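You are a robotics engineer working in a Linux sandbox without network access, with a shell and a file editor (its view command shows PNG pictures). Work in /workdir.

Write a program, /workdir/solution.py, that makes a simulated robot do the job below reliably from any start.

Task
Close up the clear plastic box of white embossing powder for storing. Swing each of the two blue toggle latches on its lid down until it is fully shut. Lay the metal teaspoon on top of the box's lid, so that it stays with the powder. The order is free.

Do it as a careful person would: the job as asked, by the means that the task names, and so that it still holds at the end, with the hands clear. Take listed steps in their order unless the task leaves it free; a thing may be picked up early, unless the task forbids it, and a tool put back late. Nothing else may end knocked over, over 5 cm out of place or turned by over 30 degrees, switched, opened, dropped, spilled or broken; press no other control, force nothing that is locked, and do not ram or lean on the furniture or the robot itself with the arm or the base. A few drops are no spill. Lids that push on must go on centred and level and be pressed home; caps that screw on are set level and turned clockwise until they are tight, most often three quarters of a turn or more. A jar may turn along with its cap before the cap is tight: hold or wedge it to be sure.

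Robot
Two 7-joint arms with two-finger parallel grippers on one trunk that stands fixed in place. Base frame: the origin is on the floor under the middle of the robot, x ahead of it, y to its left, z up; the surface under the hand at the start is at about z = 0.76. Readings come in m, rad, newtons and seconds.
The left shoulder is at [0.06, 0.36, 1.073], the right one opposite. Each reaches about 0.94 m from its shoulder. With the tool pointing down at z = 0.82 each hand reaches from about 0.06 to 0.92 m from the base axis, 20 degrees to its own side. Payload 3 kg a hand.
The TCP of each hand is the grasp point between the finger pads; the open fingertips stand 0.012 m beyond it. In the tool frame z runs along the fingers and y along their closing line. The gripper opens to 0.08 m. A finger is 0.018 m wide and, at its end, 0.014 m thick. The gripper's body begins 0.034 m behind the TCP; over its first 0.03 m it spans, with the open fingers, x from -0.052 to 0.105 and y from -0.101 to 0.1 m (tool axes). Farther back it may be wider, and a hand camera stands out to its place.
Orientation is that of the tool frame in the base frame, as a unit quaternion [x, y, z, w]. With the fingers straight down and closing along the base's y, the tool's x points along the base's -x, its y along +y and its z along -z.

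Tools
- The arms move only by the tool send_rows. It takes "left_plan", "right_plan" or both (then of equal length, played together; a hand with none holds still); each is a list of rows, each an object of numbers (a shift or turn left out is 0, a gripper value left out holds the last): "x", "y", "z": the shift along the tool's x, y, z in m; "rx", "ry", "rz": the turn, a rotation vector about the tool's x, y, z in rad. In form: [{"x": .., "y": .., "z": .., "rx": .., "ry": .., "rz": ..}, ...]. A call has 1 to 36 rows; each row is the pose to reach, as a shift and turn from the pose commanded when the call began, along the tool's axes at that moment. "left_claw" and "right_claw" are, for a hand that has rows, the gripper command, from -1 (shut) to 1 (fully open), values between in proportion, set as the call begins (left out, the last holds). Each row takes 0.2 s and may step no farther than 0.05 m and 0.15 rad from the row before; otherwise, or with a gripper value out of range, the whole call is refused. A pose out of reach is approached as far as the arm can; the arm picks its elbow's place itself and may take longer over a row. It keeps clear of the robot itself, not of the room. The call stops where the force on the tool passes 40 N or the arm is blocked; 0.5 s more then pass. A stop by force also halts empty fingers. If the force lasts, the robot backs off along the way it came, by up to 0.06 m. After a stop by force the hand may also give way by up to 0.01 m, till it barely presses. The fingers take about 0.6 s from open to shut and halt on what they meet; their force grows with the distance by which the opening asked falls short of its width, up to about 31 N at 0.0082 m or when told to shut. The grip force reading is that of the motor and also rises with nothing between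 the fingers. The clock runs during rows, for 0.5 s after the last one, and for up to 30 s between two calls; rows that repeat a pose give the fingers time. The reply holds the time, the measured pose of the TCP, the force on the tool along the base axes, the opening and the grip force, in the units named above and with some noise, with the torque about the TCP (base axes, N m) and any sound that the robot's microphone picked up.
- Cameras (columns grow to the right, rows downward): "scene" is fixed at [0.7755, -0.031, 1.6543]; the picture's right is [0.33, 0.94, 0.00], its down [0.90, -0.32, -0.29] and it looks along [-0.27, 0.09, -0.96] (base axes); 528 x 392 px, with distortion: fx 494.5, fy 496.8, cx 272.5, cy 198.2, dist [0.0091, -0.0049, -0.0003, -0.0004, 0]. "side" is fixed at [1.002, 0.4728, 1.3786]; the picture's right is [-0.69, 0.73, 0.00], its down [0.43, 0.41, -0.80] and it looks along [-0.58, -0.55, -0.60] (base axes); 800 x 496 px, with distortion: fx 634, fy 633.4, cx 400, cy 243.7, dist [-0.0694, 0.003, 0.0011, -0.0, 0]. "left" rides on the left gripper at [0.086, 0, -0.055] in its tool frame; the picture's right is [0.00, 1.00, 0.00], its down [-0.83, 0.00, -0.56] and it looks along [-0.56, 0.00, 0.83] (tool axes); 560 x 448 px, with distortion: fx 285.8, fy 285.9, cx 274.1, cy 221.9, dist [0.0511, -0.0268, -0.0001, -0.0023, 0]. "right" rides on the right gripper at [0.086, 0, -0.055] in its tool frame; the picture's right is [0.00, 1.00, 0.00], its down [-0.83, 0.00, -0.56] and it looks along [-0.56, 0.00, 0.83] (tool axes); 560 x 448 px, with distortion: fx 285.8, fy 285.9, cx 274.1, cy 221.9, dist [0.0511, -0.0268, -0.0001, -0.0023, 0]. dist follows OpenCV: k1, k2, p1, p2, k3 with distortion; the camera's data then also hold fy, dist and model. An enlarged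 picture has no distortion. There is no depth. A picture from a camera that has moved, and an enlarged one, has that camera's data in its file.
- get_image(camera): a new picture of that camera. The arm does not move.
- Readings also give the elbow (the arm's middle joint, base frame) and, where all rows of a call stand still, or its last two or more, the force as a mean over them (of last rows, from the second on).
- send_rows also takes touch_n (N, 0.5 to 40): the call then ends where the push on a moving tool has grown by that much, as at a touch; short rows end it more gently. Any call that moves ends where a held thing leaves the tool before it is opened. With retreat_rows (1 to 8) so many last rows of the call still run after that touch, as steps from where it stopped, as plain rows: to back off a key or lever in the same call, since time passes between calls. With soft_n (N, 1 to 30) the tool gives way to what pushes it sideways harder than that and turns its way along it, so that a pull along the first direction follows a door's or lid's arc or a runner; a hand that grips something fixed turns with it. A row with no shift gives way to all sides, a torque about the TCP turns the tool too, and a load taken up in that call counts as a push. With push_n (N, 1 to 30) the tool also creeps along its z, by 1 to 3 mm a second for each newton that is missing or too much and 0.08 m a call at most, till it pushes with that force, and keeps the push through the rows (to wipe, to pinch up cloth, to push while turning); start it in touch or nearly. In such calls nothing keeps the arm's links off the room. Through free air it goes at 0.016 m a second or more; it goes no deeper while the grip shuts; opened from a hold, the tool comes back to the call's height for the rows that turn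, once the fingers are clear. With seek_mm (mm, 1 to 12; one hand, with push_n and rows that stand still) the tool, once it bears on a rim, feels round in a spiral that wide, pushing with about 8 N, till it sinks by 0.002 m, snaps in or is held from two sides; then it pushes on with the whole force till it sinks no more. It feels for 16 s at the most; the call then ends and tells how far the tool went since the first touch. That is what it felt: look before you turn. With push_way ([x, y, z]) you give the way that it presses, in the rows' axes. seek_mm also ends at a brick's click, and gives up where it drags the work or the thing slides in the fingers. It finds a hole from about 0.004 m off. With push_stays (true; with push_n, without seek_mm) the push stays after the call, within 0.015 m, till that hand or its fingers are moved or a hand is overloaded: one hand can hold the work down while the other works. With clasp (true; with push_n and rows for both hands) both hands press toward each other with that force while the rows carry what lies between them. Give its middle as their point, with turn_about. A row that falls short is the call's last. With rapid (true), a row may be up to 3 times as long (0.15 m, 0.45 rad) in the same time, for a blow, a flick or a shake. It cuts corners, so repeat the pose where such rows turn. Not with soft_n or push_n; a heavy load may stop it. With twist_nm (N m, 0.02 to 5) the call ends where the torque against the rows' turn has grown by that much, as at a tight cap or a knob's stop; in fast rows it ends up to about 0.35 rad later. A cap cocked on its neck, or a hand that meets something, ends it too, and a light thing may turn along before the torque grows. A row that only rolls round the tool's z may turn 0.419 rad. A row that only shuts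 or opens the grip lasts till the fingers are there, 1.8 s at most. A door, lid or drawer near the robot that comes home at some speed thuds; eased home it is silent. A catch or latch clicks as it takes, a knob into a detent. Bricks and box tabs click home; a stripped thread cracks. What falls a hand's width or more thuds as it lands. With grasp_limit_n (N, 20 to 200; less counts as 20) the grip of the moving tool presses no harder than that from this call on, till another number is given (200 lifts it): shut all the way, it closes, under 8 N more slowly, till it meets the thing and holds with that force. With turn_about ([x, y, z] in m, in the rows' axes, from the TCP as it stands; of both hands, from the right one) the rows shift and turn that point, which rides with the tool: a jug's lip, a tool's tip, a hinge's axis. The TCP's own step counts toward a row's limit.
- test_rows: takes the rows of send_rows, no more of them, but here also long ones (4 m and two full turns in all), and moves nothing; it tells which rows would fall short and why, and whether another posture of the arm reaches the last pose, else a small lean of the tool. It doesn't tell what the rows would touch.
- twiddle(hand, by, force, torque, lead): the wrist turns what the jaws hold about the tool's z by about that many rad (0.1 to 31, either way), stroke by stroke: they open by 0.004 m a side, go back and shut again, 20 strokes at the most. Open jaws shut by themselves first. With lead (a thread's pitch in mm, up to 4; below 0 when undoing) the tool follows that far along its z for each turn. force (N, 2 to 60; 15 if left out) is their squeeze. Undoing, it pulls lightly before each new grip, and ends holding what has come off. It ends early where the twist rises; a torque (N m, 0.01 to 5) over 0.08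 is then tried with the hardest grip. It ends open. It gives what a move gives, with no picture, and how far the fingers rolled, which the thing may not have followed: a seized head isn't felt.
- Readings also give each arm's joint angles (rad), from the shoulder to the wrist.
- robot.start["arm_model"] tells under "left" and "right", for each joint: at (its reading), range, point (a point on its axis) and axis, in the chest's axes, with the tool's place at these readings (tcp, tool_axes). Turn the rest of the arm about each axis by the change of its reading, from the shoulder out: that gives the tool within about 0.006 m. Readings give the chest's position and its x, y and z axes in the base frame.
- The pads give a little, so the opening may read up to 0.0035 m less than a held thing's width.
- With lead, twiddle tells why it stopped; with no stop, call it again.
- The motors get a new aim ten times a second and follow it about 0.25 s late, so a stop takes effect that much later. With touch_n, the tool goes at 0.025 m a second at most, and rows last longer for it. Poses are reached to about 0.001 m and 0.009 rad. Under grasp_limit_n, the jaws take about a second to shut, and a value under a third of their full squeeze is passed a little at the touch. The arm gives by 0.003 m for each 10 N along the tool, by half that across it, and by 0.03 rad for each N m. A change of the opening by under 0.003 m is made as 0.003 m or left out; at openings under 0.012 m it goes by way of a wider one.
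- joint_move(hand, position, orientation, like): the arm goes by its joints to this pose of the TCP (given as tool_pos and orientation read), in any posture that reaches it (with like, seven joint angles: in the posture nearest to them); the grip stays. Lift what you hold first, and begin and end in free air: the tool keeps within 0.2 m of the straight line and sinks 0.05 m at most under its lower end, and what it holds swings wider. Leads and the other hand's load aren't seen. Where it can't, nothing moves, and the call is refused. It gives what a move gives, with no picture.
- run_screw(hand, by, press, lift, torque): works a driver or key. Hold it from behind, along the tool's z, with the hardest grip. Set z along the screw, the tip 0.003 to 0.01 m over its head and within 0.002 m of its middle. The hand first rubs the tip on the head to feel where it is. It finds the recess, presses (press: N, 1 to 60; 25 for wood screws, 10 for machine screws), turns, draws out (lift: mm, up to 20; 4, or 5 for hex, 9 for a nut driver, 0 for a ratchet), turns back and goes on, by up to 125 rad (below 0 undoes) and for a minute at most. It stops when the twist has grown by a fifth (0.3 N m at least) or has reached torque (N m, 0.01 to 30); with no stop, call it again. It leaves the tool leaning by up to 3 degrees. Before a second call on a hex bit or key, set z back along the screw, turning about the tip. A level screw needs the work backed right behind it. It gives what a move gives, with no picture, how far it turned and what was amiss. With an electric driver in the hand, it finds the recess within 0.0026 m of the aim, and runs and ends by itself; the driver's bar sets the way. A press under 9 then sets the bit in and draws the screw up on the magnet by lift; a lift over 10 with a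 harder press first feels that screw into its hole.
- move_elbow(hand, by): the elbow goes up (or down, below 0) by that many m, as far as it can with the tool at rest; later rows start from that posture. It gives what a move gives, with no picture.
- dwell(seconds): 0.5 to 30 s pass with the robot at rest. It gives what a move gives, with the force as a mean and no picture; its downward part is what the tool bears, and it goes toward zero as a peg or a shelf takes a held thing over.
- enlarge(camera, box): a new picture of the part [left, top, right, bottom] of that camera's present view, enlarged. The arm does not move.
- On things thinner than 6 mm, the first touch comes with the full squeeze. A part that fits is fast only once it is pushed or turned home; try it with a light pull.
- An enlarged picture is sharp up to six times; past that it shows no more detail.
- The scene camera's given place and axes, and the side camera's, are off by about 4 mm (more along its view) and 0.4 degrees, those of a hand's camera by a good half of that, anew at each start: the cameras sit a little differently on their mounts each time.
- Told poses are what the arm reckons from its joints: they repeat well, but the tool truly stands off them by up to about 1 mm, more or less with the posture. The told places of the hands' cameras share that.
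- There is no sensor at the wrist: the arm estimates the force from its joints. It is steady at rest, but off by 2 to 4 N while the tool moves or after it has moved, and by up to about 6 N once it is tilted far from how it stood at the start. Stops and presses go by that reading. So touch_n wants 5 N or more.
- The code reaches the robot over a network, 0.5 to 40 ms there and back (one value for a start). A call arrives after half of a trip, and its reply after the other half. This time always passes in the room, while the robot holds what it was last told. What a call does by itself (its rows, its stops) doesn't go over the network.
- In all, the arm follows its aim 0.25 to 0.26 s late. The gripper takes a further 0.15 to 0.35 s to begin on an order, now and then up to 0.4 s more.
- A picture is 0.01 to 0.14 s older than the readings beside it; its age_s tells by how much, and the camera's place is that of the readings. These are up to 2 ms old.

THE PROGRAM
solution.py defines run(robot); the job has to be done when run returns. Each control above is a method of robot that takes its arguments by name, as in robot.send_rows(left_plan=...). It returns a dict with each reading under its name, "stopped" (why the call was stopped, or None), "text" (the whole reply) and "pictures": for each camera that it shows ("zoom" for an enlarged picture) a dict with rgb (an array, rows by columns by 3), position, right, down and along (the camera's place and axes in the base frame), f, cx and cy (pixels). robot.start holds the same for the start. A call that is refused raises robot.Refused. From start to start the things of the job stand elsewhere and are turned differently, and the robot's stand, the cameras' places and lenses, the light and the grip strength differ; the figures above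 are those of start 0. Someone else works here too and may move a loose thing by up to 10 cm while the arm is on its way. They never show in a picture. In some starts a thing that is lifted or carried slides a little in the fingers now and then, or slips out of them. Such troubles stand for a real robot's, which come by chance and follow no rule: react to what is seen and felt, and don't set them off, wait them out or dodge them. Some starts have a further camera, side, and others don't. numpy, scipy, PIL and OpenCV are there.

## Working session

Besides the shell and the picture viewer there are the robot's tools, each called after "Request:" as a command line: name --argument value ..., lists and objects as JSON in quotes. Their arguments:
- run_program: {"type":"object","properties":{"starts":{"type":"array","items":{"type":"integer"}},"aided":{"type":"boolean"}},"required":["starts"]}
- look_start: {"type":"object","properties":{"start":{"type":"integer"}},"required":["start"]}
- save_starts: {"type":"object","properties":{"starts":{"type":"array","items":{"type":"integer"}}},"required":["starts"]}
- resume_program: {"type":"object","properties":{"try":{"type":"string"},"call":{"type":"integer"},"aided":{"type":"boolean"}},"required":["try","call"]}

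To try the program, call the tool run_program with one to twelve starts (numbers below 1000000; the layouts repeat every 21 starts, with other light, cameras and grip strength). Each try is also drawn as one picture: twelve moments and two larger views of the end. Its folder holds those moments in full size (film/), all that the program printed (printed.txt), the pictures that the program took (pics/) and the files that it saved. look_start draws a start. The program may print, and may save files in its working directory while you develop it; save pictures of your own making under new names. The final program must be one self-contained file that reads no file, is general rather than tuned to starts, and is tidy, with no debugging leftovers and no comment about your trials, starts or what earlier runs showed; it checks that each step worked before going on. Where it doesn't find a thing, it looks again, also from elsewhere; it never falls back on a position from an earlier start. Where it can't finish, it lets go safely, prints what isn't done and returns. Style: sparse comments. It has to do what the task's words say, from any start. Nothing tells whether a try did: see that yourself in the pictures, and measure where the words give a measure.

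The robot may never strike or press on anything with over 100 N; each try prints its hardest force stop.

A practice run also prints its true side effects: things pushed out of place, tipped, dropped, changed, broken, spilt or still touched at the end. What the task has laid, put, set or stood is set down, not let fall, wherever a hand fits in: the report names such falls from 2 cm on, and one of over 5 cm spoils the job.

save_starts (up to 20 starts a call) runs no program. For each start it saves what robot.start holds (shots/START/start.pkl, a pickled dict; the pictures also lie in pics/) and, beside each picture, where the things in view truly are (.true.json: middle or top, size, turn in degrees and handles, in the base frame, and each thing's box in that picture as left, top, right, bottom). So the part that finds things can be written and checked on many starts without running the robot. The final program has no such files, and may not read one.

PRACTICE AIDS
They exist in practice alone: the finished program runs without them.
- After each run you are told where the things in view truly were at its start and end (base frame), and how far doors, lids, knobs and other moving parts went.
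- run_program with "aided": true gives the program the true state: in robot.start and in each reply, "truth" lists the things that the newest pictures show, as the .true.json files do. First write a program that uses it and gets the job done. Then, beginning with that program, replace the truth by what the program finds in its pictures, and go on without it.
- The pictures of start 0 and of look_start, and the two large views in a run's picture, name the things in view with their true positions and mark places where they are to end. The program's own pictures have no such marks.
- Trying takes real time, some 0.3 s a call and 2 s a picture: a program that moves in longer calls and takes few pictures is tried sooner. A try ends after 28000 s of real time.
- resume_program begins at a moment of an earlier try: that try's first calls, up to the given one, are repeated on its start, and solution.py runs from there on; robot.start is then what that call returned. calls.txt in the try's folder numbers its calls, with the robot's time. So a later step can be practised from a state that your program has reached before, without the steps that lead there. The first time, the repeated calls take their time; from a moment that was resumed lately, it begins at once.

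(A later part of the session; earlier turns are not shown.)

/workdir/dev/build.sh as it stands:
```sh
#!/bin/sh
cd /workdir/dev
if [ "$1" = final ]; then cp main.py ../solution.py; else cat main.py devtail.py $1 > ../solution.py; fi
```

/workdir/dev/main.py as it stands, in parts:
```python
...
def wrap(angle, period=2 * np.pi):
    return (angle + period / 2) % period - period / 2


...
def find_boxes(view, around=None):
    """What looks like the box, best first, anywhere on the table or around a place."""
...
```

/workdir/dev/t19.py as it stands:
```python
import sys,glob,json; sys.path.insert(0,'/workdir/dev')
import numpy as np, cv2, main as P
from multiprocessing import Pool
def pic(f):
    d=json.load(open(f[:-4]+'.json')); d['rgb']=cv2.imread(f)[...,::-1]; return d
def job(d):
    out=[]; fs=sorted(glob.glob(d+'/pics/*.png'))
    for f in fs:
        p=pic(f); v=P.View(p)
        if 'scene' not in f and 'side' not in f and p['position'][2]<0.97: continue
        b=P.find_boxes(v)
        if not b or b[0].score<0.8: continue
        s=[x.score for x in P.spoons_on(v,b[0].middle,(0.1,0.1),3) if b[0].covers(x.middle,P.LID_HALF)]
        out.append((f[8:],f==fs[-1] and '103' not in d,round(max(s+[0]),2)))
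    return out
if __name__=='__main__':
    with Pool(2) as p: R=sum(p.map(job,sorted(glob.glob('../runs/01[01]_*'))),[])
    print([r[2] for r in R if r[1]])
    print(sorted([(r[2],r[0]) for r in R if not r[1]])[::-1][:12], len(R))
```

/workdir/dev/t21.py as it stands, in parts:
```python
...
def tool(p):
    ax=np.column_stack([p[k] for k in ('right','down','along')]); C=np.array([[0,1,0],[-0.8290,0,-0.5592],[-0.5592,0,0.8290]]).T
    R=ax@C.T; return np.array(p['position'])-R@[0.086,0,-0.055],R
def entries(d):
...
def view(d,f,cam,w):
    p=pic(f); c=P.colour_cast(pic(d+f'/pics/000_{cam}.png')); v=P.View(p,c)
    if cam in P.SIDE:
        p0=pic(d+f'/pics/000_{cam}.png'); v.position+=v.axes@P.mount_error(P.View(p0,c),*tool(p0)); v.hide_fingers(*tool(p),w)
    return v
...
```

Request:
run_program --starts '[135,140]' --aided true

```text
start 135: the program ran to its end; ended at 117 s after 77 calls; force stops 0; side effects: none; picture: runs/032_start135/film.png
truly, at the start (base frame, m): right powder box latch middle [0.774, -0.069, 0.821], turned to 100.0 degrees (shut 0.0, open 100.0); left powder box latch middle [0.687, 0.103, 0.821], turned to 100.0 degrees (shut 0.0, open 100.0); teaspoon middle [0.473, 0.37, 0.767], turned -120.0 degrees; powder box lid middle [0.731, 0.017, 0.815], turned -63.0 degrees; large clear stamp middle [0.645, -0.205, 0.769], turned -82.0 degrees; powder tray middle [0.715, 0.27, 0.77], turned -4.0 degrees; heat tool switch middle [0.728, -0.277, 0.792], turned to -0.0 degrees (shut 0.0, open -22.0); piece of twine middle [0.591, 0.518, 0.761]; heat tool middle [0.762, -0.3, 0.792], turned 10.0 degrees; scrap paper middle [0.725, 0.42, 0.76], its own corners [[0.648, 0.468, 0.76], [0.654, 0.364, 0.76], [0.802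, 0.371, 0.76], [0.796, 0.476, 0.76]], 100% lying open; anti-static powder brush middle [0.792, -0.131, 0.778], turned 13.0 degrees; embossing powder box middle [0.731, 0.017, 0.789], turned -63.0 degrees; craft mat middle [0.8, -0.15, 0.761], turned -90.0 degrees; brush cap middle [0.798, -0.077, 0.774], turned 13.0 degrees; wire stand middle [0.827, -0.289, 0.773], turned to -0.0 degrees (shut 0.0, open 62.0); heart tag middle [0.853, -0.144, 0.763], turned -69.0 degrees
truly, at the end (base frame, m): right powder box latch middle [0.773, -0.066, 0.811], turned to -0.0 degrees (shut 0.0, open 100.0); left powder box latch middle [0.69, 0.1, 0.811], turned to -0.0 degrees (shut 0.0, open 100.0); teaspoon middle [0.735, 0.01, 0.826], turned -63.0 degrees; powder box lid middle [0.731, 0.017, 0.815], turned -63.0 degrees; piece of twine middle [0.591, 0.518, 0.761]; scrap paper middle [0.725, 0.42, 0.76], its own corners [[0.648, 0.468, 0.76], [0.654, 0.364, 0.76], [0.802, 0.371, 0.76], [0.796, 0.476, 0.76]], 100% lying open; dust cloth middle [0.715, 0.595, 0.761], its own corners [[0.642, 0.68, 0.761], [0.629, 0.523, 0.764], [0.785, 0.509, 0.764], [0.799, 0.667, 0.762]], 100% lying open; heat tool switch middle [0.728, -0.277, 0.792], turned to -0.0 degrees (shut 0.0, open -22.0); heat tool middle [0.762, -0.3, 0.792], turned 10.0 degrees; gel pen middle [0.653, -0.725, 0.764], turned -92.0 degrees; tweezer arm middle [0.789, -0.397, 0.768], turned to -0.0 degrees (shut 0.0, open 4.0); powder tray middle [0.715, 0.27, 0.77], turned -4.0 degrees; cross-lock tweezers middle [0.807, -0.391, 0.77], turned -6.0 degrees; large clear stamp middle [0.645, -0.205, 0.769], turned -82.0 degrees; heat tool cord middle [0.818, -0.554, 0.768]; gel pen middle [0.757, -0.739, 0.764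], turned -83.0 degrees
truly, parts that move: right powder box latch turns from 0 (shut) to 100 (open) degrees: 100 at the start, 0 to 100 on the way, -0 at the end; left powder box latch turns from 0 (shut) to 100 (open) degrees: 100 at the start, -0 to 100 on the way, -0 at the end; heat tool switch turns from 0 (shut) to -22 (open) degrees: -0 at the start, -0 to -0 on the way, -0 at the end; wire stand turns from 0 (shut) to 62 (open) degrees: -0 at the start, -0 to -0 on the way, -0 at the end; tweezer arm turns from 0 (shut) to 4 (open) degrees: -0 at the start, -0 to -0 on the way, -0 at the end
Setback: forced.
Setback: the spoon slipped out.
Setback: the spoon is not where it was.
Done: both latches are shut and the spoon lies on the lid.

start 140: the program ran to its end; ended at 97 s after 61 calls; force stops 0; side effects: none; picture: runs/032_start140/film.png
truly, at the start (base frame, m): right powder box latch middle [0.724, -0.069, 0.821], turned to 100.0 degrees (shut 0.0, open 100.0); left powder box latch middle [0.637, 0.104, 0.821], turned to 100.0 degrees (shut 0.0, open 100.0); teaspoon middle [0.353, 0.013, 0.767], turned -79.0 degrees; powder box lid middle [0.681, 0.017, 0.815], turned -63.0 degrees; heat tool switch middle [0.678, -0.277, 0.792], turned to -0.0 degrees (shut 0.0, open -22.0); heat tool middle [0.712, -0.3, 0.792], turned 10.0 degrees; powder tray middle [0.665, 0.27, 0.77], turned -4.0 degrees; large clear stamp middle [0.595, -0.205, 0.769], turned -82.0 degrees; wire stand middle [0.777, -0.289, 0.773], turned to -0.0 degrees (shut 0.0, open 62.0); anti-static powder brush middle [0.742, -0.131, 0.778], turned 13.0 degrees; scrap paper middle [0.675, 0.42, 0.76], its own corners [[0.598, 0.469, 0.76], [0.604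, 0.364, 0.76], [0.752, 0.371, 0.76], [0.746, 0.476, 0.76]], 100% lying open; cross-lock tweezers middle [0.757, -0.39, 0.77], turned -6.0 degrees; tweezer arm middle [0.739, -0.397, 0.768], turned to -0.0 degrees (shut 0.0, open 4.0); craft mat middle [0.75, -0.15, 0.761], turned -90.0 degrees; piece of twine middle [0.54, 0.518, 0.761]; brush cap middle [0.748, -0.077, 0.774], turned 13.0 degrees
truly, at the end (base frame, m): right powder box latch middle [0.722, -0.066, 0.811], turned to -0.0 degrees (shut 0.0, open 100.0); left powder box latch middle [0.64, 0.1, 0.811], turned to -0.0 degrees (shut 0.0, open 100.0); teaspoon middle [0.68, 0.016, 0.826], turned -64.0 degrees; powder box lid middle [0.681, 0.017, 0.815], turned -64.0 degrees; piece of twine middle [0.54, 0.518, 0.761]; scrap paper middle [0.675, 0.42, 0.76], its own corners [[0.598, 0.469, 0.76], [0.604, 0.364, 0.76], [0.752, 0.371, 0.76], [0.746, 0.476, 0.76]], 100% lying open; dust cloth middle [0.665, 0.595, 0.761], its own corners [[0.592, 0.68, 0.761], [0.579, 0.523, 0.764], [0.735, 0.51, 0.764], [0.749, 0.667, 0.762]], 100% lying open; heat tool switch middle [0.678, -0.277, 0.792], turned to -0.0 degrees (shut 0.0, open -22.0); heat tool middle [0.712, -0.3, 0.792], turned 10.0 degrees; tweezer arm middle [0.739, -0.397, 0.768], turned to -0.0 degrees (shut 0.0, open 4.0); cross-lock tweezers middle [0.757, -0.39, 0.77], turned -6.0 degrees; powder tray middle [0.665, 0.27, 0.77], turned -4.0 degrees; gel pen middle [0.604, -0.724, 0.764], turned -92.0 degrees; heat tool cord middle [0.768, -0.554, 0.768]; large clear stamp middle [0.595, -0.205, 0.769], turned -82.0 degrees; gift box lid middle [0.81, 0.61, 0.794], turned -82.0 degrees
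truly, parts that move: right powder box latch turns from 0 (shut) to 100 (open) degrees: 100 at the start, -0 to 100 on the way, -0 at the end; left powder box latch turns from 0 (shut) to 100 (open) degrees: 100 at the start, -0 to 100 on the way, -0 at the end; heat tool switch turns from 0 (shut) to -22 (open) degrees: -0 at the start, -0 to -0 on the way, -0 at the end; wire stand turns from 0 (shut) to 62 (open) degrees: -0 at the start, -0 to -0 on the way, -0 at the end; tweezer arm turns from 0 (shut) to 4 (open) degrees: -0 at the start, -0 to -0 on the way, -0 at the end
Setback: forced.
Done: both latches are shut and the spoon lies on the lid.
```

View /workdir/runs/031_start145/film.png

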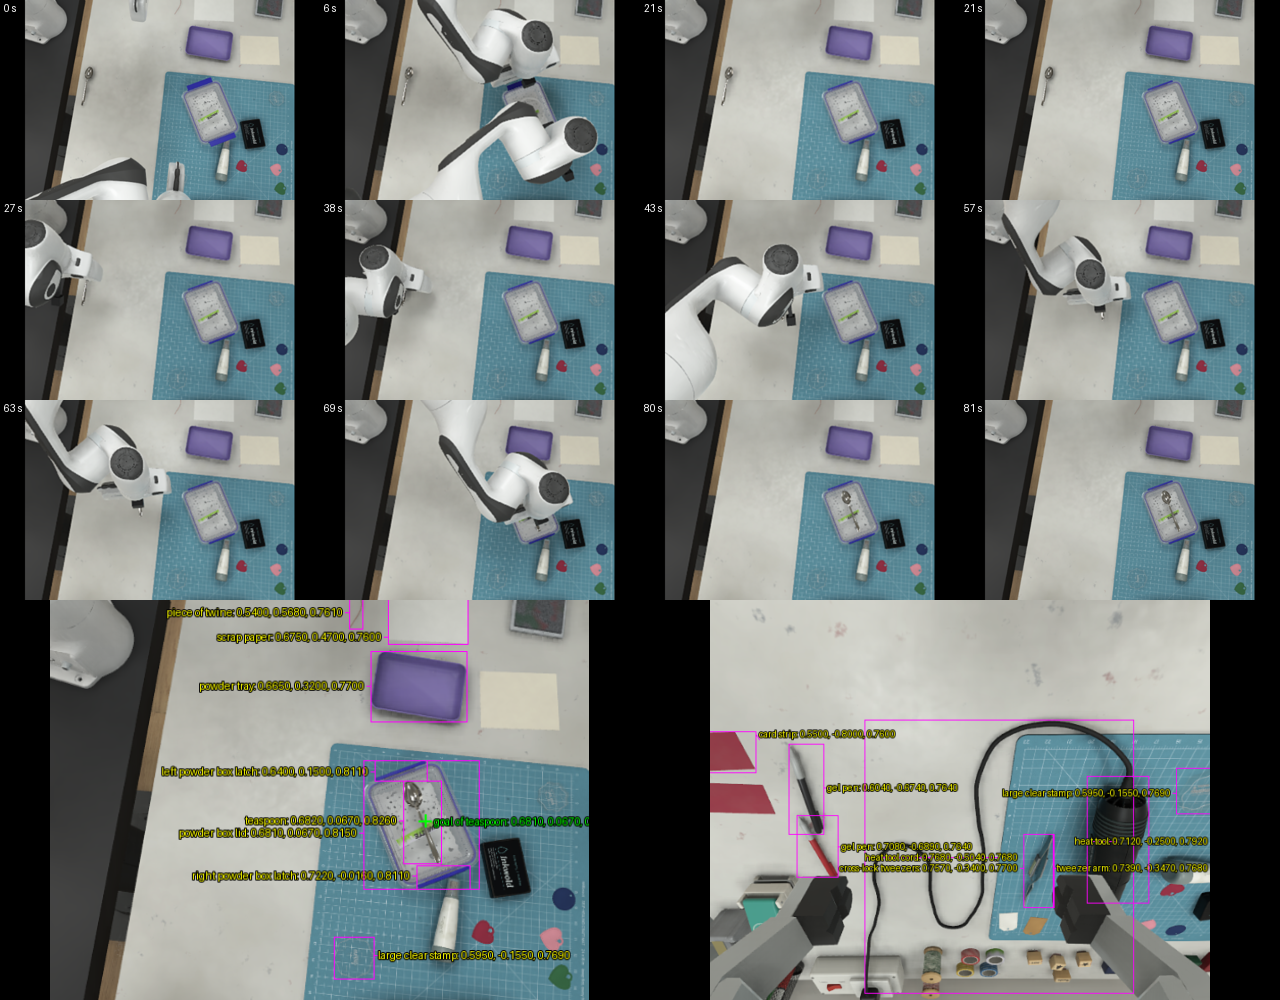

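View /workdir/runs/031_start142/film.png

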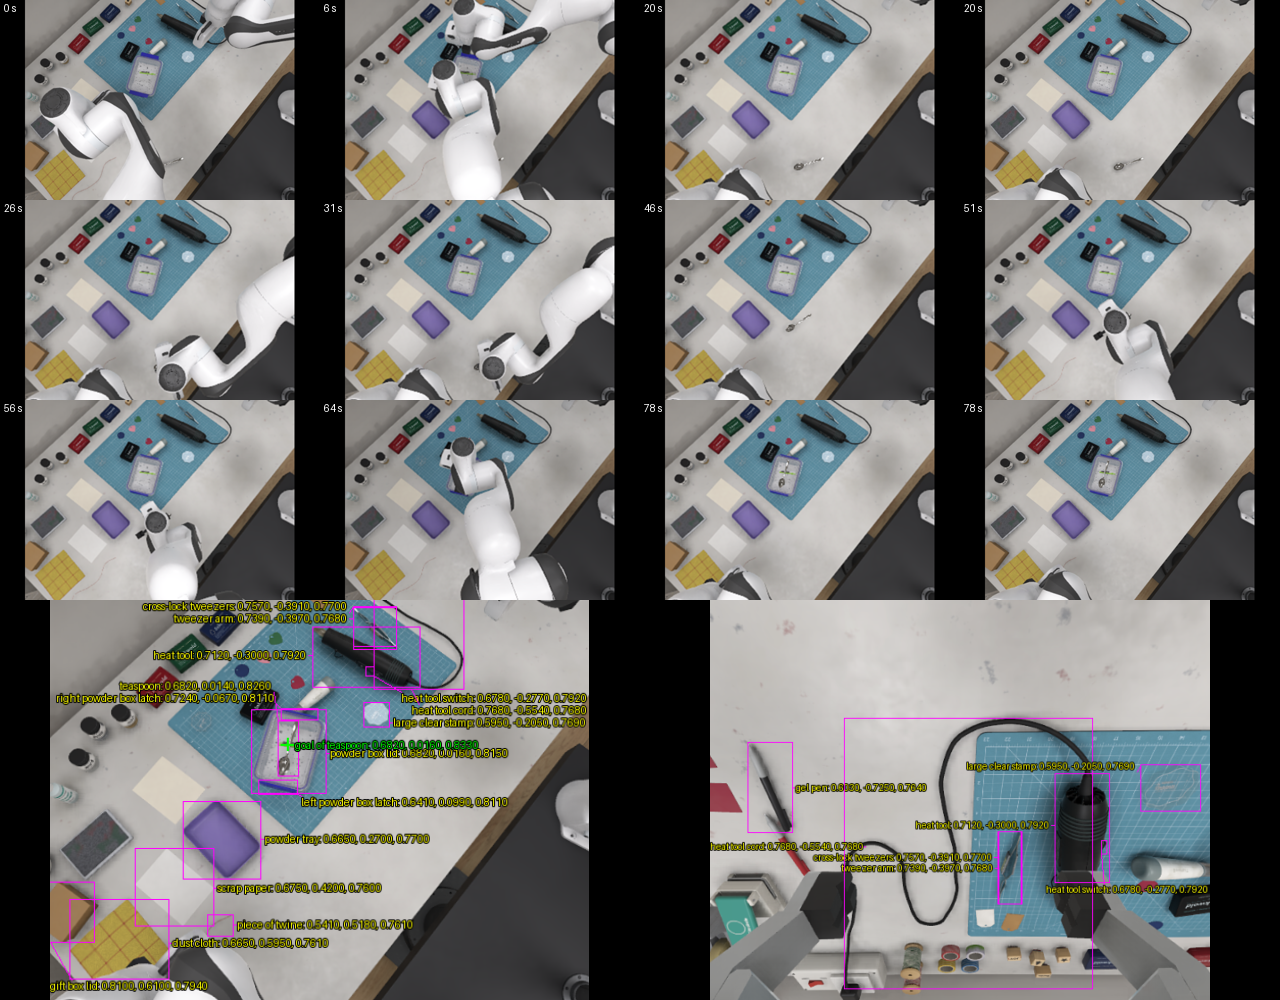

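```bash
cd /workdir/dev; ./build.sh final; for s in 135 140; do grep -m1 "SETBACK forced" -A5 ../runs/032_start$s/log.txt | cut -c1-190; done
cat > t32.py <<'E'
from t21 import *
import sys
def job(d):
    fs=[f for f in sorted(glob.glob(d+'/pics/*.png')) if '/000_' not in f and ('left' in f or 'right' in f)]
    p=pic(d+'/pics/000_scene.png'); out=[]
    ref=None
    for f in fs:
        cam='left' if 'left' in f else 'right'; t,R=tool(pic(f))
        if ref is None:
            r=P.find_boxes(view(d,f,cam,0.08)); ref=r[0]
        if t[2]<0.87 and np.linalg.norm(t[:2]-ref.middle[:2])<0.03:
            r=P.find_boxes(view(d,f,cam,0.005),ref)
            out.append((f[8:],round(t[2],3),[(round(1000*np.linalg.norm(x.middle[:2]-t[:2]),1),round(np.degrees(P.wrap(x.yaw-ref.yaw,np.pi)),1),round(x.score,2)) for x in r]))
    return out
if __name__=='__main__':
    with Pool(2) as p:
        for r in sum(p.map(job,sorted(glob.glob('../runs/031_*'))),[]): print(*r)
E
python3 t32.py | sed 's/np.float64//g'
```

```text
SETBACK forced
move t=42.0 {} l [0.7298 0.0167 0.8903] err [0.2 1.1 0.3] w0.0056 F[1.4 0.4 1. ]  
move t=46.1 {'step': 0.025} l [0.4748 0.3733 0.8602] err [ 0.5 -0.1 -1.8] w0.0056 F[ 1.6 -0.6  0.9]  
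move t=56.9 {'step': 0.002, 'touch': 6} l [0.4754 0.3734 0.7744] err [ 0.2  0.3 14.4] w0.0056 F[1.4 1.1 1.2] stopped in row 2 (left hand): the force on the tool changed by as much as was ask
move t=58.0 {'claw': -0.5} l [0.4753 0.3734 0.7744] err [-0.1  0.   0. ] w0.0196 F[1.  1.2 0.6]  
move t=59.4 {'step': 0.01} l [0.4749 0.3733 0.8043] err [-0.3 -0.2 -0.1] w0.0196 F[1.6 1.1 0.5]  
SETBACK forced
move t=41.7 {} r [0.68   0.0164 0.8897] err [ 0.4 -1.  -0.3] w0.0049 F[-0.1 -0.5 -0.9]  
move t=45.0 {'step': 0.025} r [0.3527 0.0124 0.8623] err [ 0.7 -1.4  0.3] w0.0049 F[ 0.7 -1.3 -0.6]  
move t=56.0 {'step': 0.002, 'touch': 6} r [0.3527 0.013  0.7741] err [ 0.2  0.5 14.1] w0.0049 F[-0.8 -2.1  0.4] stopped in row 3 (right hand): the force on the tool changed by as much as was
move t=57.1 {'claw': -0.5} r [0.3527 0.013  0.7741] err [0. 0. 0.] w0.0201 F[-0.5 -1.9  0.3]  
move t=58.4 {'step': 0.01} r [0.3526 0.0126 0.8037] err [-0.1 -0.6 -0.4] w0.0201 F[-0.6 -2.1 -0.4]  
031_start135/pics/036_left.png 0.862 [((3.6), (0.3), (0.94)), ((3.6), (0.2), (0.94))]
031_start135/pics/042_left.png 0.832 [((1.1), (0.2), (0.95))]
031_start136/pics/038_right.png 0.86 [((3.0), (0.1), (0.95)), ((3.0), (0.1), (0.95))]
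031_start136/pics/043_right.png 0.833 [((2.1), (0.1), (0.92))]
031_start137/pics/037_right.png 0.859 [((1.7), (-0.5), (0.95))]
031_start137/pics/042_right.png 0.832 [((11.2), (-0.5), (0.93))]
031_start137/pics/045_right.png 0.861 [((1.6), (-0.5), (0.95))]
031_start137/pics/050_right.png 0.832 [((11.3), (-0.5), (0.93))]
031_start138/pics/036_right.png 0.864 [((0.7), (-0.1), (0.95)), ((0.7), (-0.2), (0.95))]
031_start138/pics/042_right.png 0.832 [((2.0), (-0.1), (0.93))]
031_start139/pics/051_left.png 0.861 [((0.7), (-0.1), (0.94)), ((0.7), (-0.2), (0.94))]
031_start139/pics/056_left.png 0.832 [((1.2), (-0.2), (0.94))]
031_start140/pics/037_right.png 0.861 [((2.5), (-0.7), (0.95)), ((2.5), (-0.7), (0.95))]
031_start140/pics/042_right.png 0.831 [((1.7), (-0.7), (0.91))]
031_start141/pics/036_right.png 0.862 [((0.9), (-0.1), (0.95)), ((1.0), (-0.1), (0.95))]
031_start141/pics/041_right.png 0.832 [((1.3), (-0.0), (0.93))]
031_start142/pics/054_left.png 0.864 [((6.6), (-0.0), (0.94)), ((6.6), (-0.0), (0.94))]
031_start142/pics/059_left.png 0.835 [((1.8), (-0.1), (0.94)), ((1.8), (-0.1), (0.94))]
031_start143/pics/038_right.png 0.862 [((0.9), (0.1), (0.95)), ((0.9), (0.1), (0.95))]
031_start143/pics/043_right.png 0.832 [((2.1), (0.1), (0.93))]
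031_start144/pics/036_right.png 0.86 [((1.3), (-0.1), (0.95))]
031_start144/pics/041_right.png 0.832 [((3.7), (-0.1), (0.93))]
031_start145/pics/057_left.png 0.861 [((2.9), (-0.4), (0.95)), ((2.9), (-0.4), (0.95))]
031_start145/pics/062_left.png 0.833 [((0.4), (-0.4), (0.95))]
031_start146/pics/036_right.png 0.86 [((2.8), (0.0), (0.95)), ((2.9), (0.0), (0.95))]
031_start146/pics/041_right.png 0.833 [((2.7), (0.1), (0.92))]
```

```bash
cd /workdir/dev; cat > t33.py <<'E'
from t21 import *
def job(d):
    fs=[f for f in sorted(glob.glob(d+'/pics/*.png')) if '/000_' not in f and ('left' in f or 'right' in f)]
    out=[]; ref=None; rng=np.random.default_rng(1); last=None
    for f in fs:
        cam='left' if 'left' in f else 'right'; t,R=tool(pic(f))
        if ref is None: ref=P.find_boxes(view(d,f,cam,0.08))[0]
        if t[2]<0.87 and np.linalg.norm(t[:2]-ref.middle[:2])<0.02:
            v=view(d,f,cam,0.005)
            if t[2]>0.85:
                r=P.find_boxes(v,ref); last=r[0] if r else None; continue
            if last is None: continue
            e=[]
            for k in range(12):
                r=P.find_boxes(v,last._replace(middle=last.middle+np.array([*rng.normal(size=2)*0.002,0])))
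                e.append(1000*np.linalg.norm(r[0].middle[:2]-last.middle[:2]) if r else -1)
            out.append((f[8:],round(min(e),1),round(float(np.median(e)),1),round(max(e),1)))
    return out
if __name__=='__main__':
    with Pool(2) as p: R=sum(p.map(job,sorted(glob.glob('../runs/031_*')+glob.glob('../runs/018_*')+glob.glob('../runs/01[01]_*')+glob.glob('../runs/029_start[38]'))),[])
    for r in sorted(R,key=lambda r:-r[3])[:14]: print(*r)
    print(len(R))
E
python3 t33.py | sed 's/np.float64//g'
```

```text
029_start3/pics/264_left.png 38.9 40.4 42.9
029_start3/pics/329_left.png 39.3 40.7 42.6
029_start8/pics/084_right.png 37.3 39.7 41.1
029_start3/pics/085_left.png 36.3 38.9 40.3
029_start3/pics/158_left.png 36.4 38.0 39.5
029_start8/pics/196_right.png 35.0 37.0 38.8
029_start8/pics/374_right.png 30.6 33.2 35.7
029_start8/pics/331_right.png 30.3 34.9 35.6
029_start3/pics/222_left.png 31.9 32.1 35.0
029_start8/pics/240_right.png 32.3 33.5 34.3
029_start8/pics/306_right.png 27.2 28.6 29.3
018_start125/pics/042_right.png 11.5 12.9 15.2
031_start137/pics/042_right.png 9.6 11.6 14.9
029_start8/pics/169_right.png 11.0 12.1 14.6
76
```

```bash
cd /workdir/dev; cmp main.py ../solution.py && echo "solution.py = main.py"; cat > t34.py <<'E'
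from t21 import *
want={'029_start3':('264','329','085','158','222'),'029_start8':('084','196','374','331','240','306','169')}
for d,ns in want.items():
    for f,cam,w,l in entries('../runs/'+d):
        if f.split('/')[-1][:3] in ns: print(f[8:],'opening',w,l[:60])
E
python3 t34.py; grep -n "near(box, 0.015)" main.py
```

```text
solution.py = main.py
029_start3/pics/085_left.png opening 0.04   fit_spoon (0.6805 0.0166 0.8182 118.4 s0.63) 0.0s
029_start3/pics/158_left.png opening 0.04   fit_spoon (0.6807 0.0186 0.8182 118.4 s0.62) 0.0s
029_start3/pics/222_left.png opening 0.0399   fit_spoon (0.6813 0.0189 0.8182 118.3 s0.64) 0.0s
029_start3/pics/264_left.png opening 0.04   fit_spoon (0.6787 0.0205 0.8182 118.5 s0.61) 0.0s
029_start3/pics/329_left.png opening 0.04   fit_spoon (0.6748 0.0225 0.8182 116.1 s0.61) 0.0s
029_start8/pics/084_right.png opening 0.0399   fit_spoon (0.6821 -0.0413 0.8177 -61.3 s0.69) 0.0s
029_start8/pics/169_right.png opening 0.0399   fit_spoon (0.6875 -0.0269 0.8177 -45.9 s0.65) 0.0s
029_start8/pics/196_right.png opening 0.0399   fit_spoon (0.6785 -0.0428 0.8177 -65.6 s0.52) 0.0s
029_start8/pics/240_right.png opening 0.0395   fit_spoon (0.6759 -0.0372 0.8177 -65.4 s0.54) 0.0s
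029_start8/pics/306_right.png opening 0.0399   fit_spoon (0.6614 -0.0466 0.8177 -79.7 s0.59) 0.0s
029_start8/pics/331_right.png opening 0.0399   fit_spoon (0.6787 -0.0431 0.8177 -67.4 s0.53) 0.0s
029_start8/pics/374_right.png opening 0.0395   fit_spoon (0.6763 -0.0396 0.8177 -66.9 s0.54) 0.0s
721:            if found[0].near(box, 0.015) and rig.holds_handle(grip.hand):
```

```bash
cd /workdir/dev; cp main.py main_v4.py; sed -i 's/found\[0\].near(box, 0.015)/found[0].near(box, 0.025)/' main.py; diff main_v4.py main.py; ./build.sh final; cmp main.py ../solution.py && echo same; awk 'length>120' ../solution.py | wc -l; grep -n "#" ../solution.py
```

```text
721c721
<             if found[0].near(box, 0.015) and rig.holds_handle(grip.hand):
---
>             if found[0].near(box, 0.025) and rig.holds_handle(grip.hand):
same
0
20:# Spots (x, y) for the left hand; the right hand's mirror them.
22:# Outline (y, z; mm) of an open finger on its camera-side face: the black pad and the grey bone behind it.
26:# The box, about the middle of its lid's top.
30:# Flange, plate and hook of a shut latch about its hinge: (outward, sideways, up) ranges in mm.
34:# The spoon, about the spot under its middle, with the bowl ahead.
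47:# Geometry
89:# Vision
239:    # Only the corners pin the lid lengthwise, so that way is scanned for a better fit.
346:# Motion
486:# Finding and retrying
527:# The latches
588:# The spoon
```

Request:
run_program --starts '[147,148,149,150,151,152,153,154,155,156,157,158]'

```text
start 147: the program ran to its end; ended at 68 s after 51 calls; force stops 0; side effects: none; picture: runs/033_start147/film.png
truly, at the start (base frame, m): right powder box latch middle [0.724, -0.019, 0.821], turned to 100.0 degrees (shut 0.0, open 100.0); left powder box latch middle [0.637, 0.153, 0.821], turned to 100.0 degrees (shut 0.0, open 100.0); teaspoon middle [0.351, -0.077, 0.767], turned 158.0 degrees; powder box lid middle [0.681, 0.067, 0.815], turned -63.0 degrees; large clear stamp middle [0.595, -0.155, 0.769], turned -82.0 degrees; heat tool switch middle [0.678, -0.227, 0.792], turned to -0.0 degrees (shut 0.0, open -22.0); heat tool middle [0.712, -0.25, 0.792], turned 10.0 degrees; anti-static powder brush middle [0.742, -0.081, 0.778], turned 13.0 degrees; craft mat middle [0.75, -0.1, 0.761], turned -90.0 degrees; wire stand middle [0.777, -0.239, 0.773], turned to -0.0 degrees (shut 0.0, open 62.0); brush cap middle [0.748, -0.027, 0.774], turned 13.0 degrees; cross-lock tweezers middle [0.757, -0.341, 0.77], turned -6.0 degrees; powder tray middle [0.665, 0.32, 0.77], turned -4.0 degrees; tweezer arm middle [0.739, -0.347, 0.768], turned to -0.0 degrees (shut 0.0, open 4.0); embossing powder box middle [0.681, 0.067, 0.789], turned -63.0 degrees; heart tag middle [0.803, -0.094, 0.763], turned -69.0 degrees
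truly, at the end (base frame, m): right powder box latch middle [0.722, -0.017, 0.811], turned to -0.0 degrees (shut 0.0, open 100.0); left powder box latch middle [0.64, 0.149, 0.811], turned to -0.0 degrees (shut 0.0, open 100.0); teaspoon middle [0.681, 0.064, 0.826], turned 116.0 degrees; powder box lid middle [0.681, 0.066, 0.815], turned -64.0 degrees; gel pen middle [0.603, -0.675, 0.764], turned -92.0 degrees; powder tray middle [0.665, 0.32, 0.77], turned -4.0 degrees; heat tool cord middle [0.768, -0.504, 0.768]; tweezer arm middle [0.739, -0.347, 0.768], turned to -0.0 degrees (shut 0.0, open 4.0); cross-lock tweezers middle [0.757, -0.341, 0.77], turned -6.0 degrees; heat tool middle [0.712, -0.25, 0.792], turned 10.0 degrees; heat tool switch middle [0.678, -0.227, 0.792], turned to -0.0 degrees (shut 0.0, open -22.0); gel pen middle [0.707, -0.689, 0.764], turned -83.0 degrees; card strip middle [0.55, -0.8, 0.76], turned -87.0 degrees; large clear stamp middle [0.595, -0.155, 0.769], turned -82.0 degrees; card strip middle [0.615, -0.8, 0.76], turned -92.0 degrees; wire stand middle [0.777, -0.239, 0.773], turned to -0.0 degrees (shut 0.0, open 62.0)
truly, parts that move: right powder box latch turns from 0 (shut) to 100 (open) degrees: 100 at the start, -0 to 100 on the way, -0 at the end; left powder box latch turns from 0 (shut) to 100 (open) degrees: 100 at the start, -0 to 100 on the way, -0 at the end; heat tool switch turns from 0 (shut) to -22 (open) degrees: -0 at the start, -0 to -0 on the way, -0 at the end; wire stand turns from 0 (shut) to 62 (open) degrees: -0 at the start, -0 to -0 on the way, -0 at the end; tweezer arm turns from 0 (shut) to 4 (open) degrees: -0 at the start, -0 to -0 on the way, -0 at the end
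Setback: the spoon slipped out.
Done: both latches are shut and the spoon lies on the lid.

start 148: the program ran to its end; ended at 56 s after 39 calls; force stops 0; side effects: none; picture: runs/033_start148/film.png
truly, at the start (base frame, m): right powder box latch middle [0.724, -0.069, 0.821], turned to 100.0 degrees (shut 0.0, open 100.0); left powder box latch middle [0.637, 0.103, 0.821], turned to 100.0 degrees (shut 0.0, open 100.0); teaspoon middle [0.318, 0.025, 0.767], turned 66.0 degrees; powder box lid middle [0.681, 0.017, 0.815], turned -63.0 degrees; large clear stamp middle [0.595, -0.205, 0.769], turned -82.0 degrees; heat tool switch middle [0.678, -0.277, 0.792], turned to -0.0 degrees (shut 0.0, open -22.0); heat tool middle [0.712, -0.3, 0.792], turned 10.0 degrees; anti-static powder brush middle [0.742, -0.131, 0.778], turned 13.0 degrees; craft mat middle [0.75, -0.15, 0.761], turned -90.0 degrees; brush cap middle [0.748, -0.077, 0.774], turned 13.0 degrees; powder tray middle [0.665, 0.27, 0.77], turned -4.0 degrees; wire stand middle [0.777, -0.289, 0.773], turned to -0.0 degrees (shut 0.0, open 62.0); embossing powder box middle [0.681, 0.017, 0.789], turned -63.0 degrees; heart tag middle [0.803, -0.144, 0.763], turned -69.0 degrees; cross-lock tweezers middle [0.757, -0.391, 0.77], turned -6.0 degrees; tweezer arm middle [0.739, -0.397, 0.768], turned to -0.0 degrees (shut 0.0, open 4.0)
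truly, at the end (base frame, m): right powder box latch middle [0.722, -0.066, 0.811], turned to -0.0 degrees (shut 0.0, open 100.0); left powder box latch middle [0.64, 0.1, 0.811], turned to -0.0 degrees (shut 0.0, open 100.0); teaspoon middle [0.677, 0.02, 0.826], turned 116.0 degrees; powder box lid middle [0.681, 0.017, 0.815], turned -64.0 degrees; piece of twine middle [0.541, 0.518, 0.761]; scrap paper middle [0.675, 0.42, 0.76], its own corners [[0.598, 0.468, 0.76], [0.604, 0.364, 0.76], [0.752, 0.371, 0.76], [0.746, 0.476, 0.76]], 100% lying open; dust cloth middle [0.665, 0.595, 0.761], its own corners [[0.592, 0.68, 0.761], [0.579, 0.523, 0.764], [0.735, 0.509, 0.764], [0.749, 0.667, 0.762]], 100% lying open; heat tool switch middle [0.678, -0.277, 0.792], turned to -0.0 degrees (shut 0.0, open -22.0); heat tool middle [0.712, -0.3, 0.792], turned 10.0 degrees; tweezer arm middle [0.739, -0.397, 0.768], turned to -0.0 degrees (shut 0.0, open 4.0); cross-lock tweezers middle [0.757, -0.391, 0.77], turned -6.0 degrees; powder tray middle [0.665, 0.27, 0.77], turned -4.0 degrees; gel pen middle [0.603, -0.725, 0.764], turned -92.0 degrees; heat tool cord middle [0.768, -0.554, 0.768]; large clear stamp middle [0.595, -0.205, 0.769], turned -82.0 degrees; wire stand middle [0.777, -0.289, 0.773], turned to -0.0 degrees (shut 0.0, open 62.0)
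truly, parts that move: right powder box latch turns from 0 (shut) to 100 (open) degrees: 100 at the start, -0 to 100 on the way, -0 at the end; left powder box latch turns from 0 (shut) to 100 (open) degrees: 100 at the start, -0 to 100 on the way, -0 at the end; heat tool switch turns from 0 (shut) to -22 (open) degrees: -0 at the start, -0 to -0 on the way, -0 at the end; wire stand turns from 0 (shut) to 62 (open) degrees: -0 at the start, -0 to -0 on the way, -0 at the end; tweezer arm turns from 0 (shut) to 4 (open) degrees: -0 at the start, -0 to -0 on the way, -0 at the end
Done: both latches are shut and the spoon lies on the lid.

start 149: the program ran to its end; ended at 54 s after 39 calls; force stops 0; side effects: none; picture: runs/033_start149/film.png
truly, at the start (base frame, m): right powder box latch middle [0.724, -0.119, 0.821], turned to 100.0 degrees (shut 0.0, open 100.0); left powder box latch middle [0.637, 0.054, 0.821], turned to 100.0 degrees (shut 0.0, open 100.0); teaspoon middle [0.454, 0.046, 0.767], turned 78.0 degrees; powder box lid middle [0.681, -0.033, 0.815], turned -63.0 degrees; large clear stamp middle [0.595, -0.255, 0.769], turned -82.0 degrees; heat tool switch middle [0.678, -0.327, 0.792], turned to -0.0 degrees (shut 0.0, open -22.0); heat tool middle [0.712, -0.35, 0.792], turned 10.0 degrees; powder tray middle [0.665, 0.22, 0.77], turned -4.0 degrees; anti-static powder brush middle [0.742, -0.181, 0.778], turned 13.0 degrees; scrap paper middle [0.675, 0.37, 0.76], its own corners [[0.598, 0.419, 0.76], [0.604, 0.314, 0.76], [0.752, 0.321, 0.76], [0.746, 0.426, 0.76]], 100% lying open; piece of twine middle [0.54, 0.468, 0.761]; wire stand middle [0.777, -0.339, 0.773], turned to -0.0 degrees (shut 0.0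, open 62.0); craft mat middle [0.75, -0.2, 0.761], turned -90.0 degrees; cross-lock tweezers middle [0.757, -0.44, 0.77], turned -6.0 degrees; tweezer arm middle [0.739, -0.447, 0.768], turned to -0.0 degrees (shut 0.0, open 4.0); brush cap middle [0.748, -0.127, 0.774], turned 13.0 degrees
truly, at the end (base frame, m): right powder box latch middle [0.723, -0.116, 0.811], turned to -0.0 degrees (shut 0.0, open 100.0); left powder box latch middle [0.639, 0.049, 0.811], turned to -0.0 degrees (shut 0.0, open 100.0); teaspoon middle [0.68, -0.032, 0.826], turned 117.0 degrees; powder box lid middle [0.681, -0.033, 0.815], turned -63.0 degrees; piece of twine middle [0.54, 0.468, 0.761]; dust cloth middle [0.665, 0.545, 0.761], its own corners [[0.592, 0.63, 0.761], [0.579, 0.473, 0.764], [0.735, 0.46, 0.764], [0.749, 0.617, 0.762]], 100% lying open; heat tool switch middle [0.678, -0.327, 0.792], turned to -0.0 degrees (shut 0.0, open -22.0); scrap paper middle [0.675, 0.37, 0.76], its own corners [[0.598, 0.419, 0.76], [0.604, 0.314, 0.76], [0.752, 0.321, 0.76], [0.746, 0.426, 0.76]], 100% lying open; heat tool middle [0.712, -0.35, 0.792], turned 10.0 degrees; tweezer arm middle [0.739, -0.447, 0.768], turned to -0.0 degrees (shut 0.0, open 4.0); large clear stamp middle [0.595, -0.255, 0.769], turned -82.0 degrees; cross-lock tweezers middle [0.757, -0.44, 0.77], turned -6.0 degrees; heat tool cord middle [0.768, -0.604, 0.768]; gift box lid middle [0.81, 0.56, 0.794], turned -82.0 degrees; wire stand middle [0.777, -0.339, 0.773], turned to -0.0 degrees (shut 0.0, open 62.0); powder tray middle [0.665, 0.22, 0.77], turned -4.0 degrees
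truly, parts that move: right powder box latch turns from 0 (shut) to 100 (open) degrees: 100 at the start, -0 to 100 on the way, -0 at the end; left powder box latch turns from 0 (shut) to 100 (open) degrees: 100 at the start, -0 to 100 on the way, -0 at the end; heat tool switch turns from 0 (shut) to -22 (open) degrees: -0 at the start, -0 to -0 on the way, -0 at the end; wire stand turns from 0 (shut) to 62 (open) degrees: -0 at the start, -0 to -0 on the way, -0 at the end; tweezer arm turns from 0 (shut) to 4 (open) degrees: -0 at the start, -0 to -0 on the way, -0 at the end
Done: both latches are shut and the spoon lies on the lid.

start 150: the program ran to its end; ended at 63 s after 48 calls; force stops 0; side effects: none; picture: runs/033_start150/film.png
truly, at the start (base frame, m): right powder box latch middle [0.724, -0.069, 0.821], turned to 100.0 degrees (shut 0.0, open 100.0); left powder box latch middle [0.637, 0.103, 0.821], turned to 100.0 degrees (shut 0.0, open 100.0); teaspoon middle [0.297, 0.21, 0.767], turned 137.0 degrees; powder box lid middle [0.681, 0.017, 0.815], turned -63.0 degrees; large clear stamp middle [0.595, -0.205, 0.769], turned -82.0 degrees; powder tray middle [0.665, 0.27, 0.77], turned -4.0 degrees; heat tool switch middle [0.678, -0.277, 0.792], turned to -0.0 degrees (shut 0.0, open -22.0); heat tool middle [0.712, -0.3, 0.792], turned 10.0 degrees; scrap paper middle [0.675, 0.42, 0.76], its own corners [[0.598, 0.468, 0.76], [0.604, 0.364, 0.76], [0.752, 0.371, 0.76], [0.746, 0.476, 0.76]], 100% lying open; anti-static powder brush middle [0.742, -0.131, 0.778], turned 13.0 degrees; craft mat middle [0.75, -0.15, 0.761], turned -90.0 degrees; piece of twine middle [0.541, 0.518, 0.761]; brush cap middle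 [0.748, -0.077, 0.774], turned 13.0 degrees; embossing powder box middle [0.681, 0.017, 0.789], turned -63.0 degrees; wire stand middle [0.777, -0.289, 0.773], turned to -0.0 degrees (shut 0.0, open 62.0); cross-lock tweezers middle [0.757, -0.391, 0.77], turned -6.0 degrees
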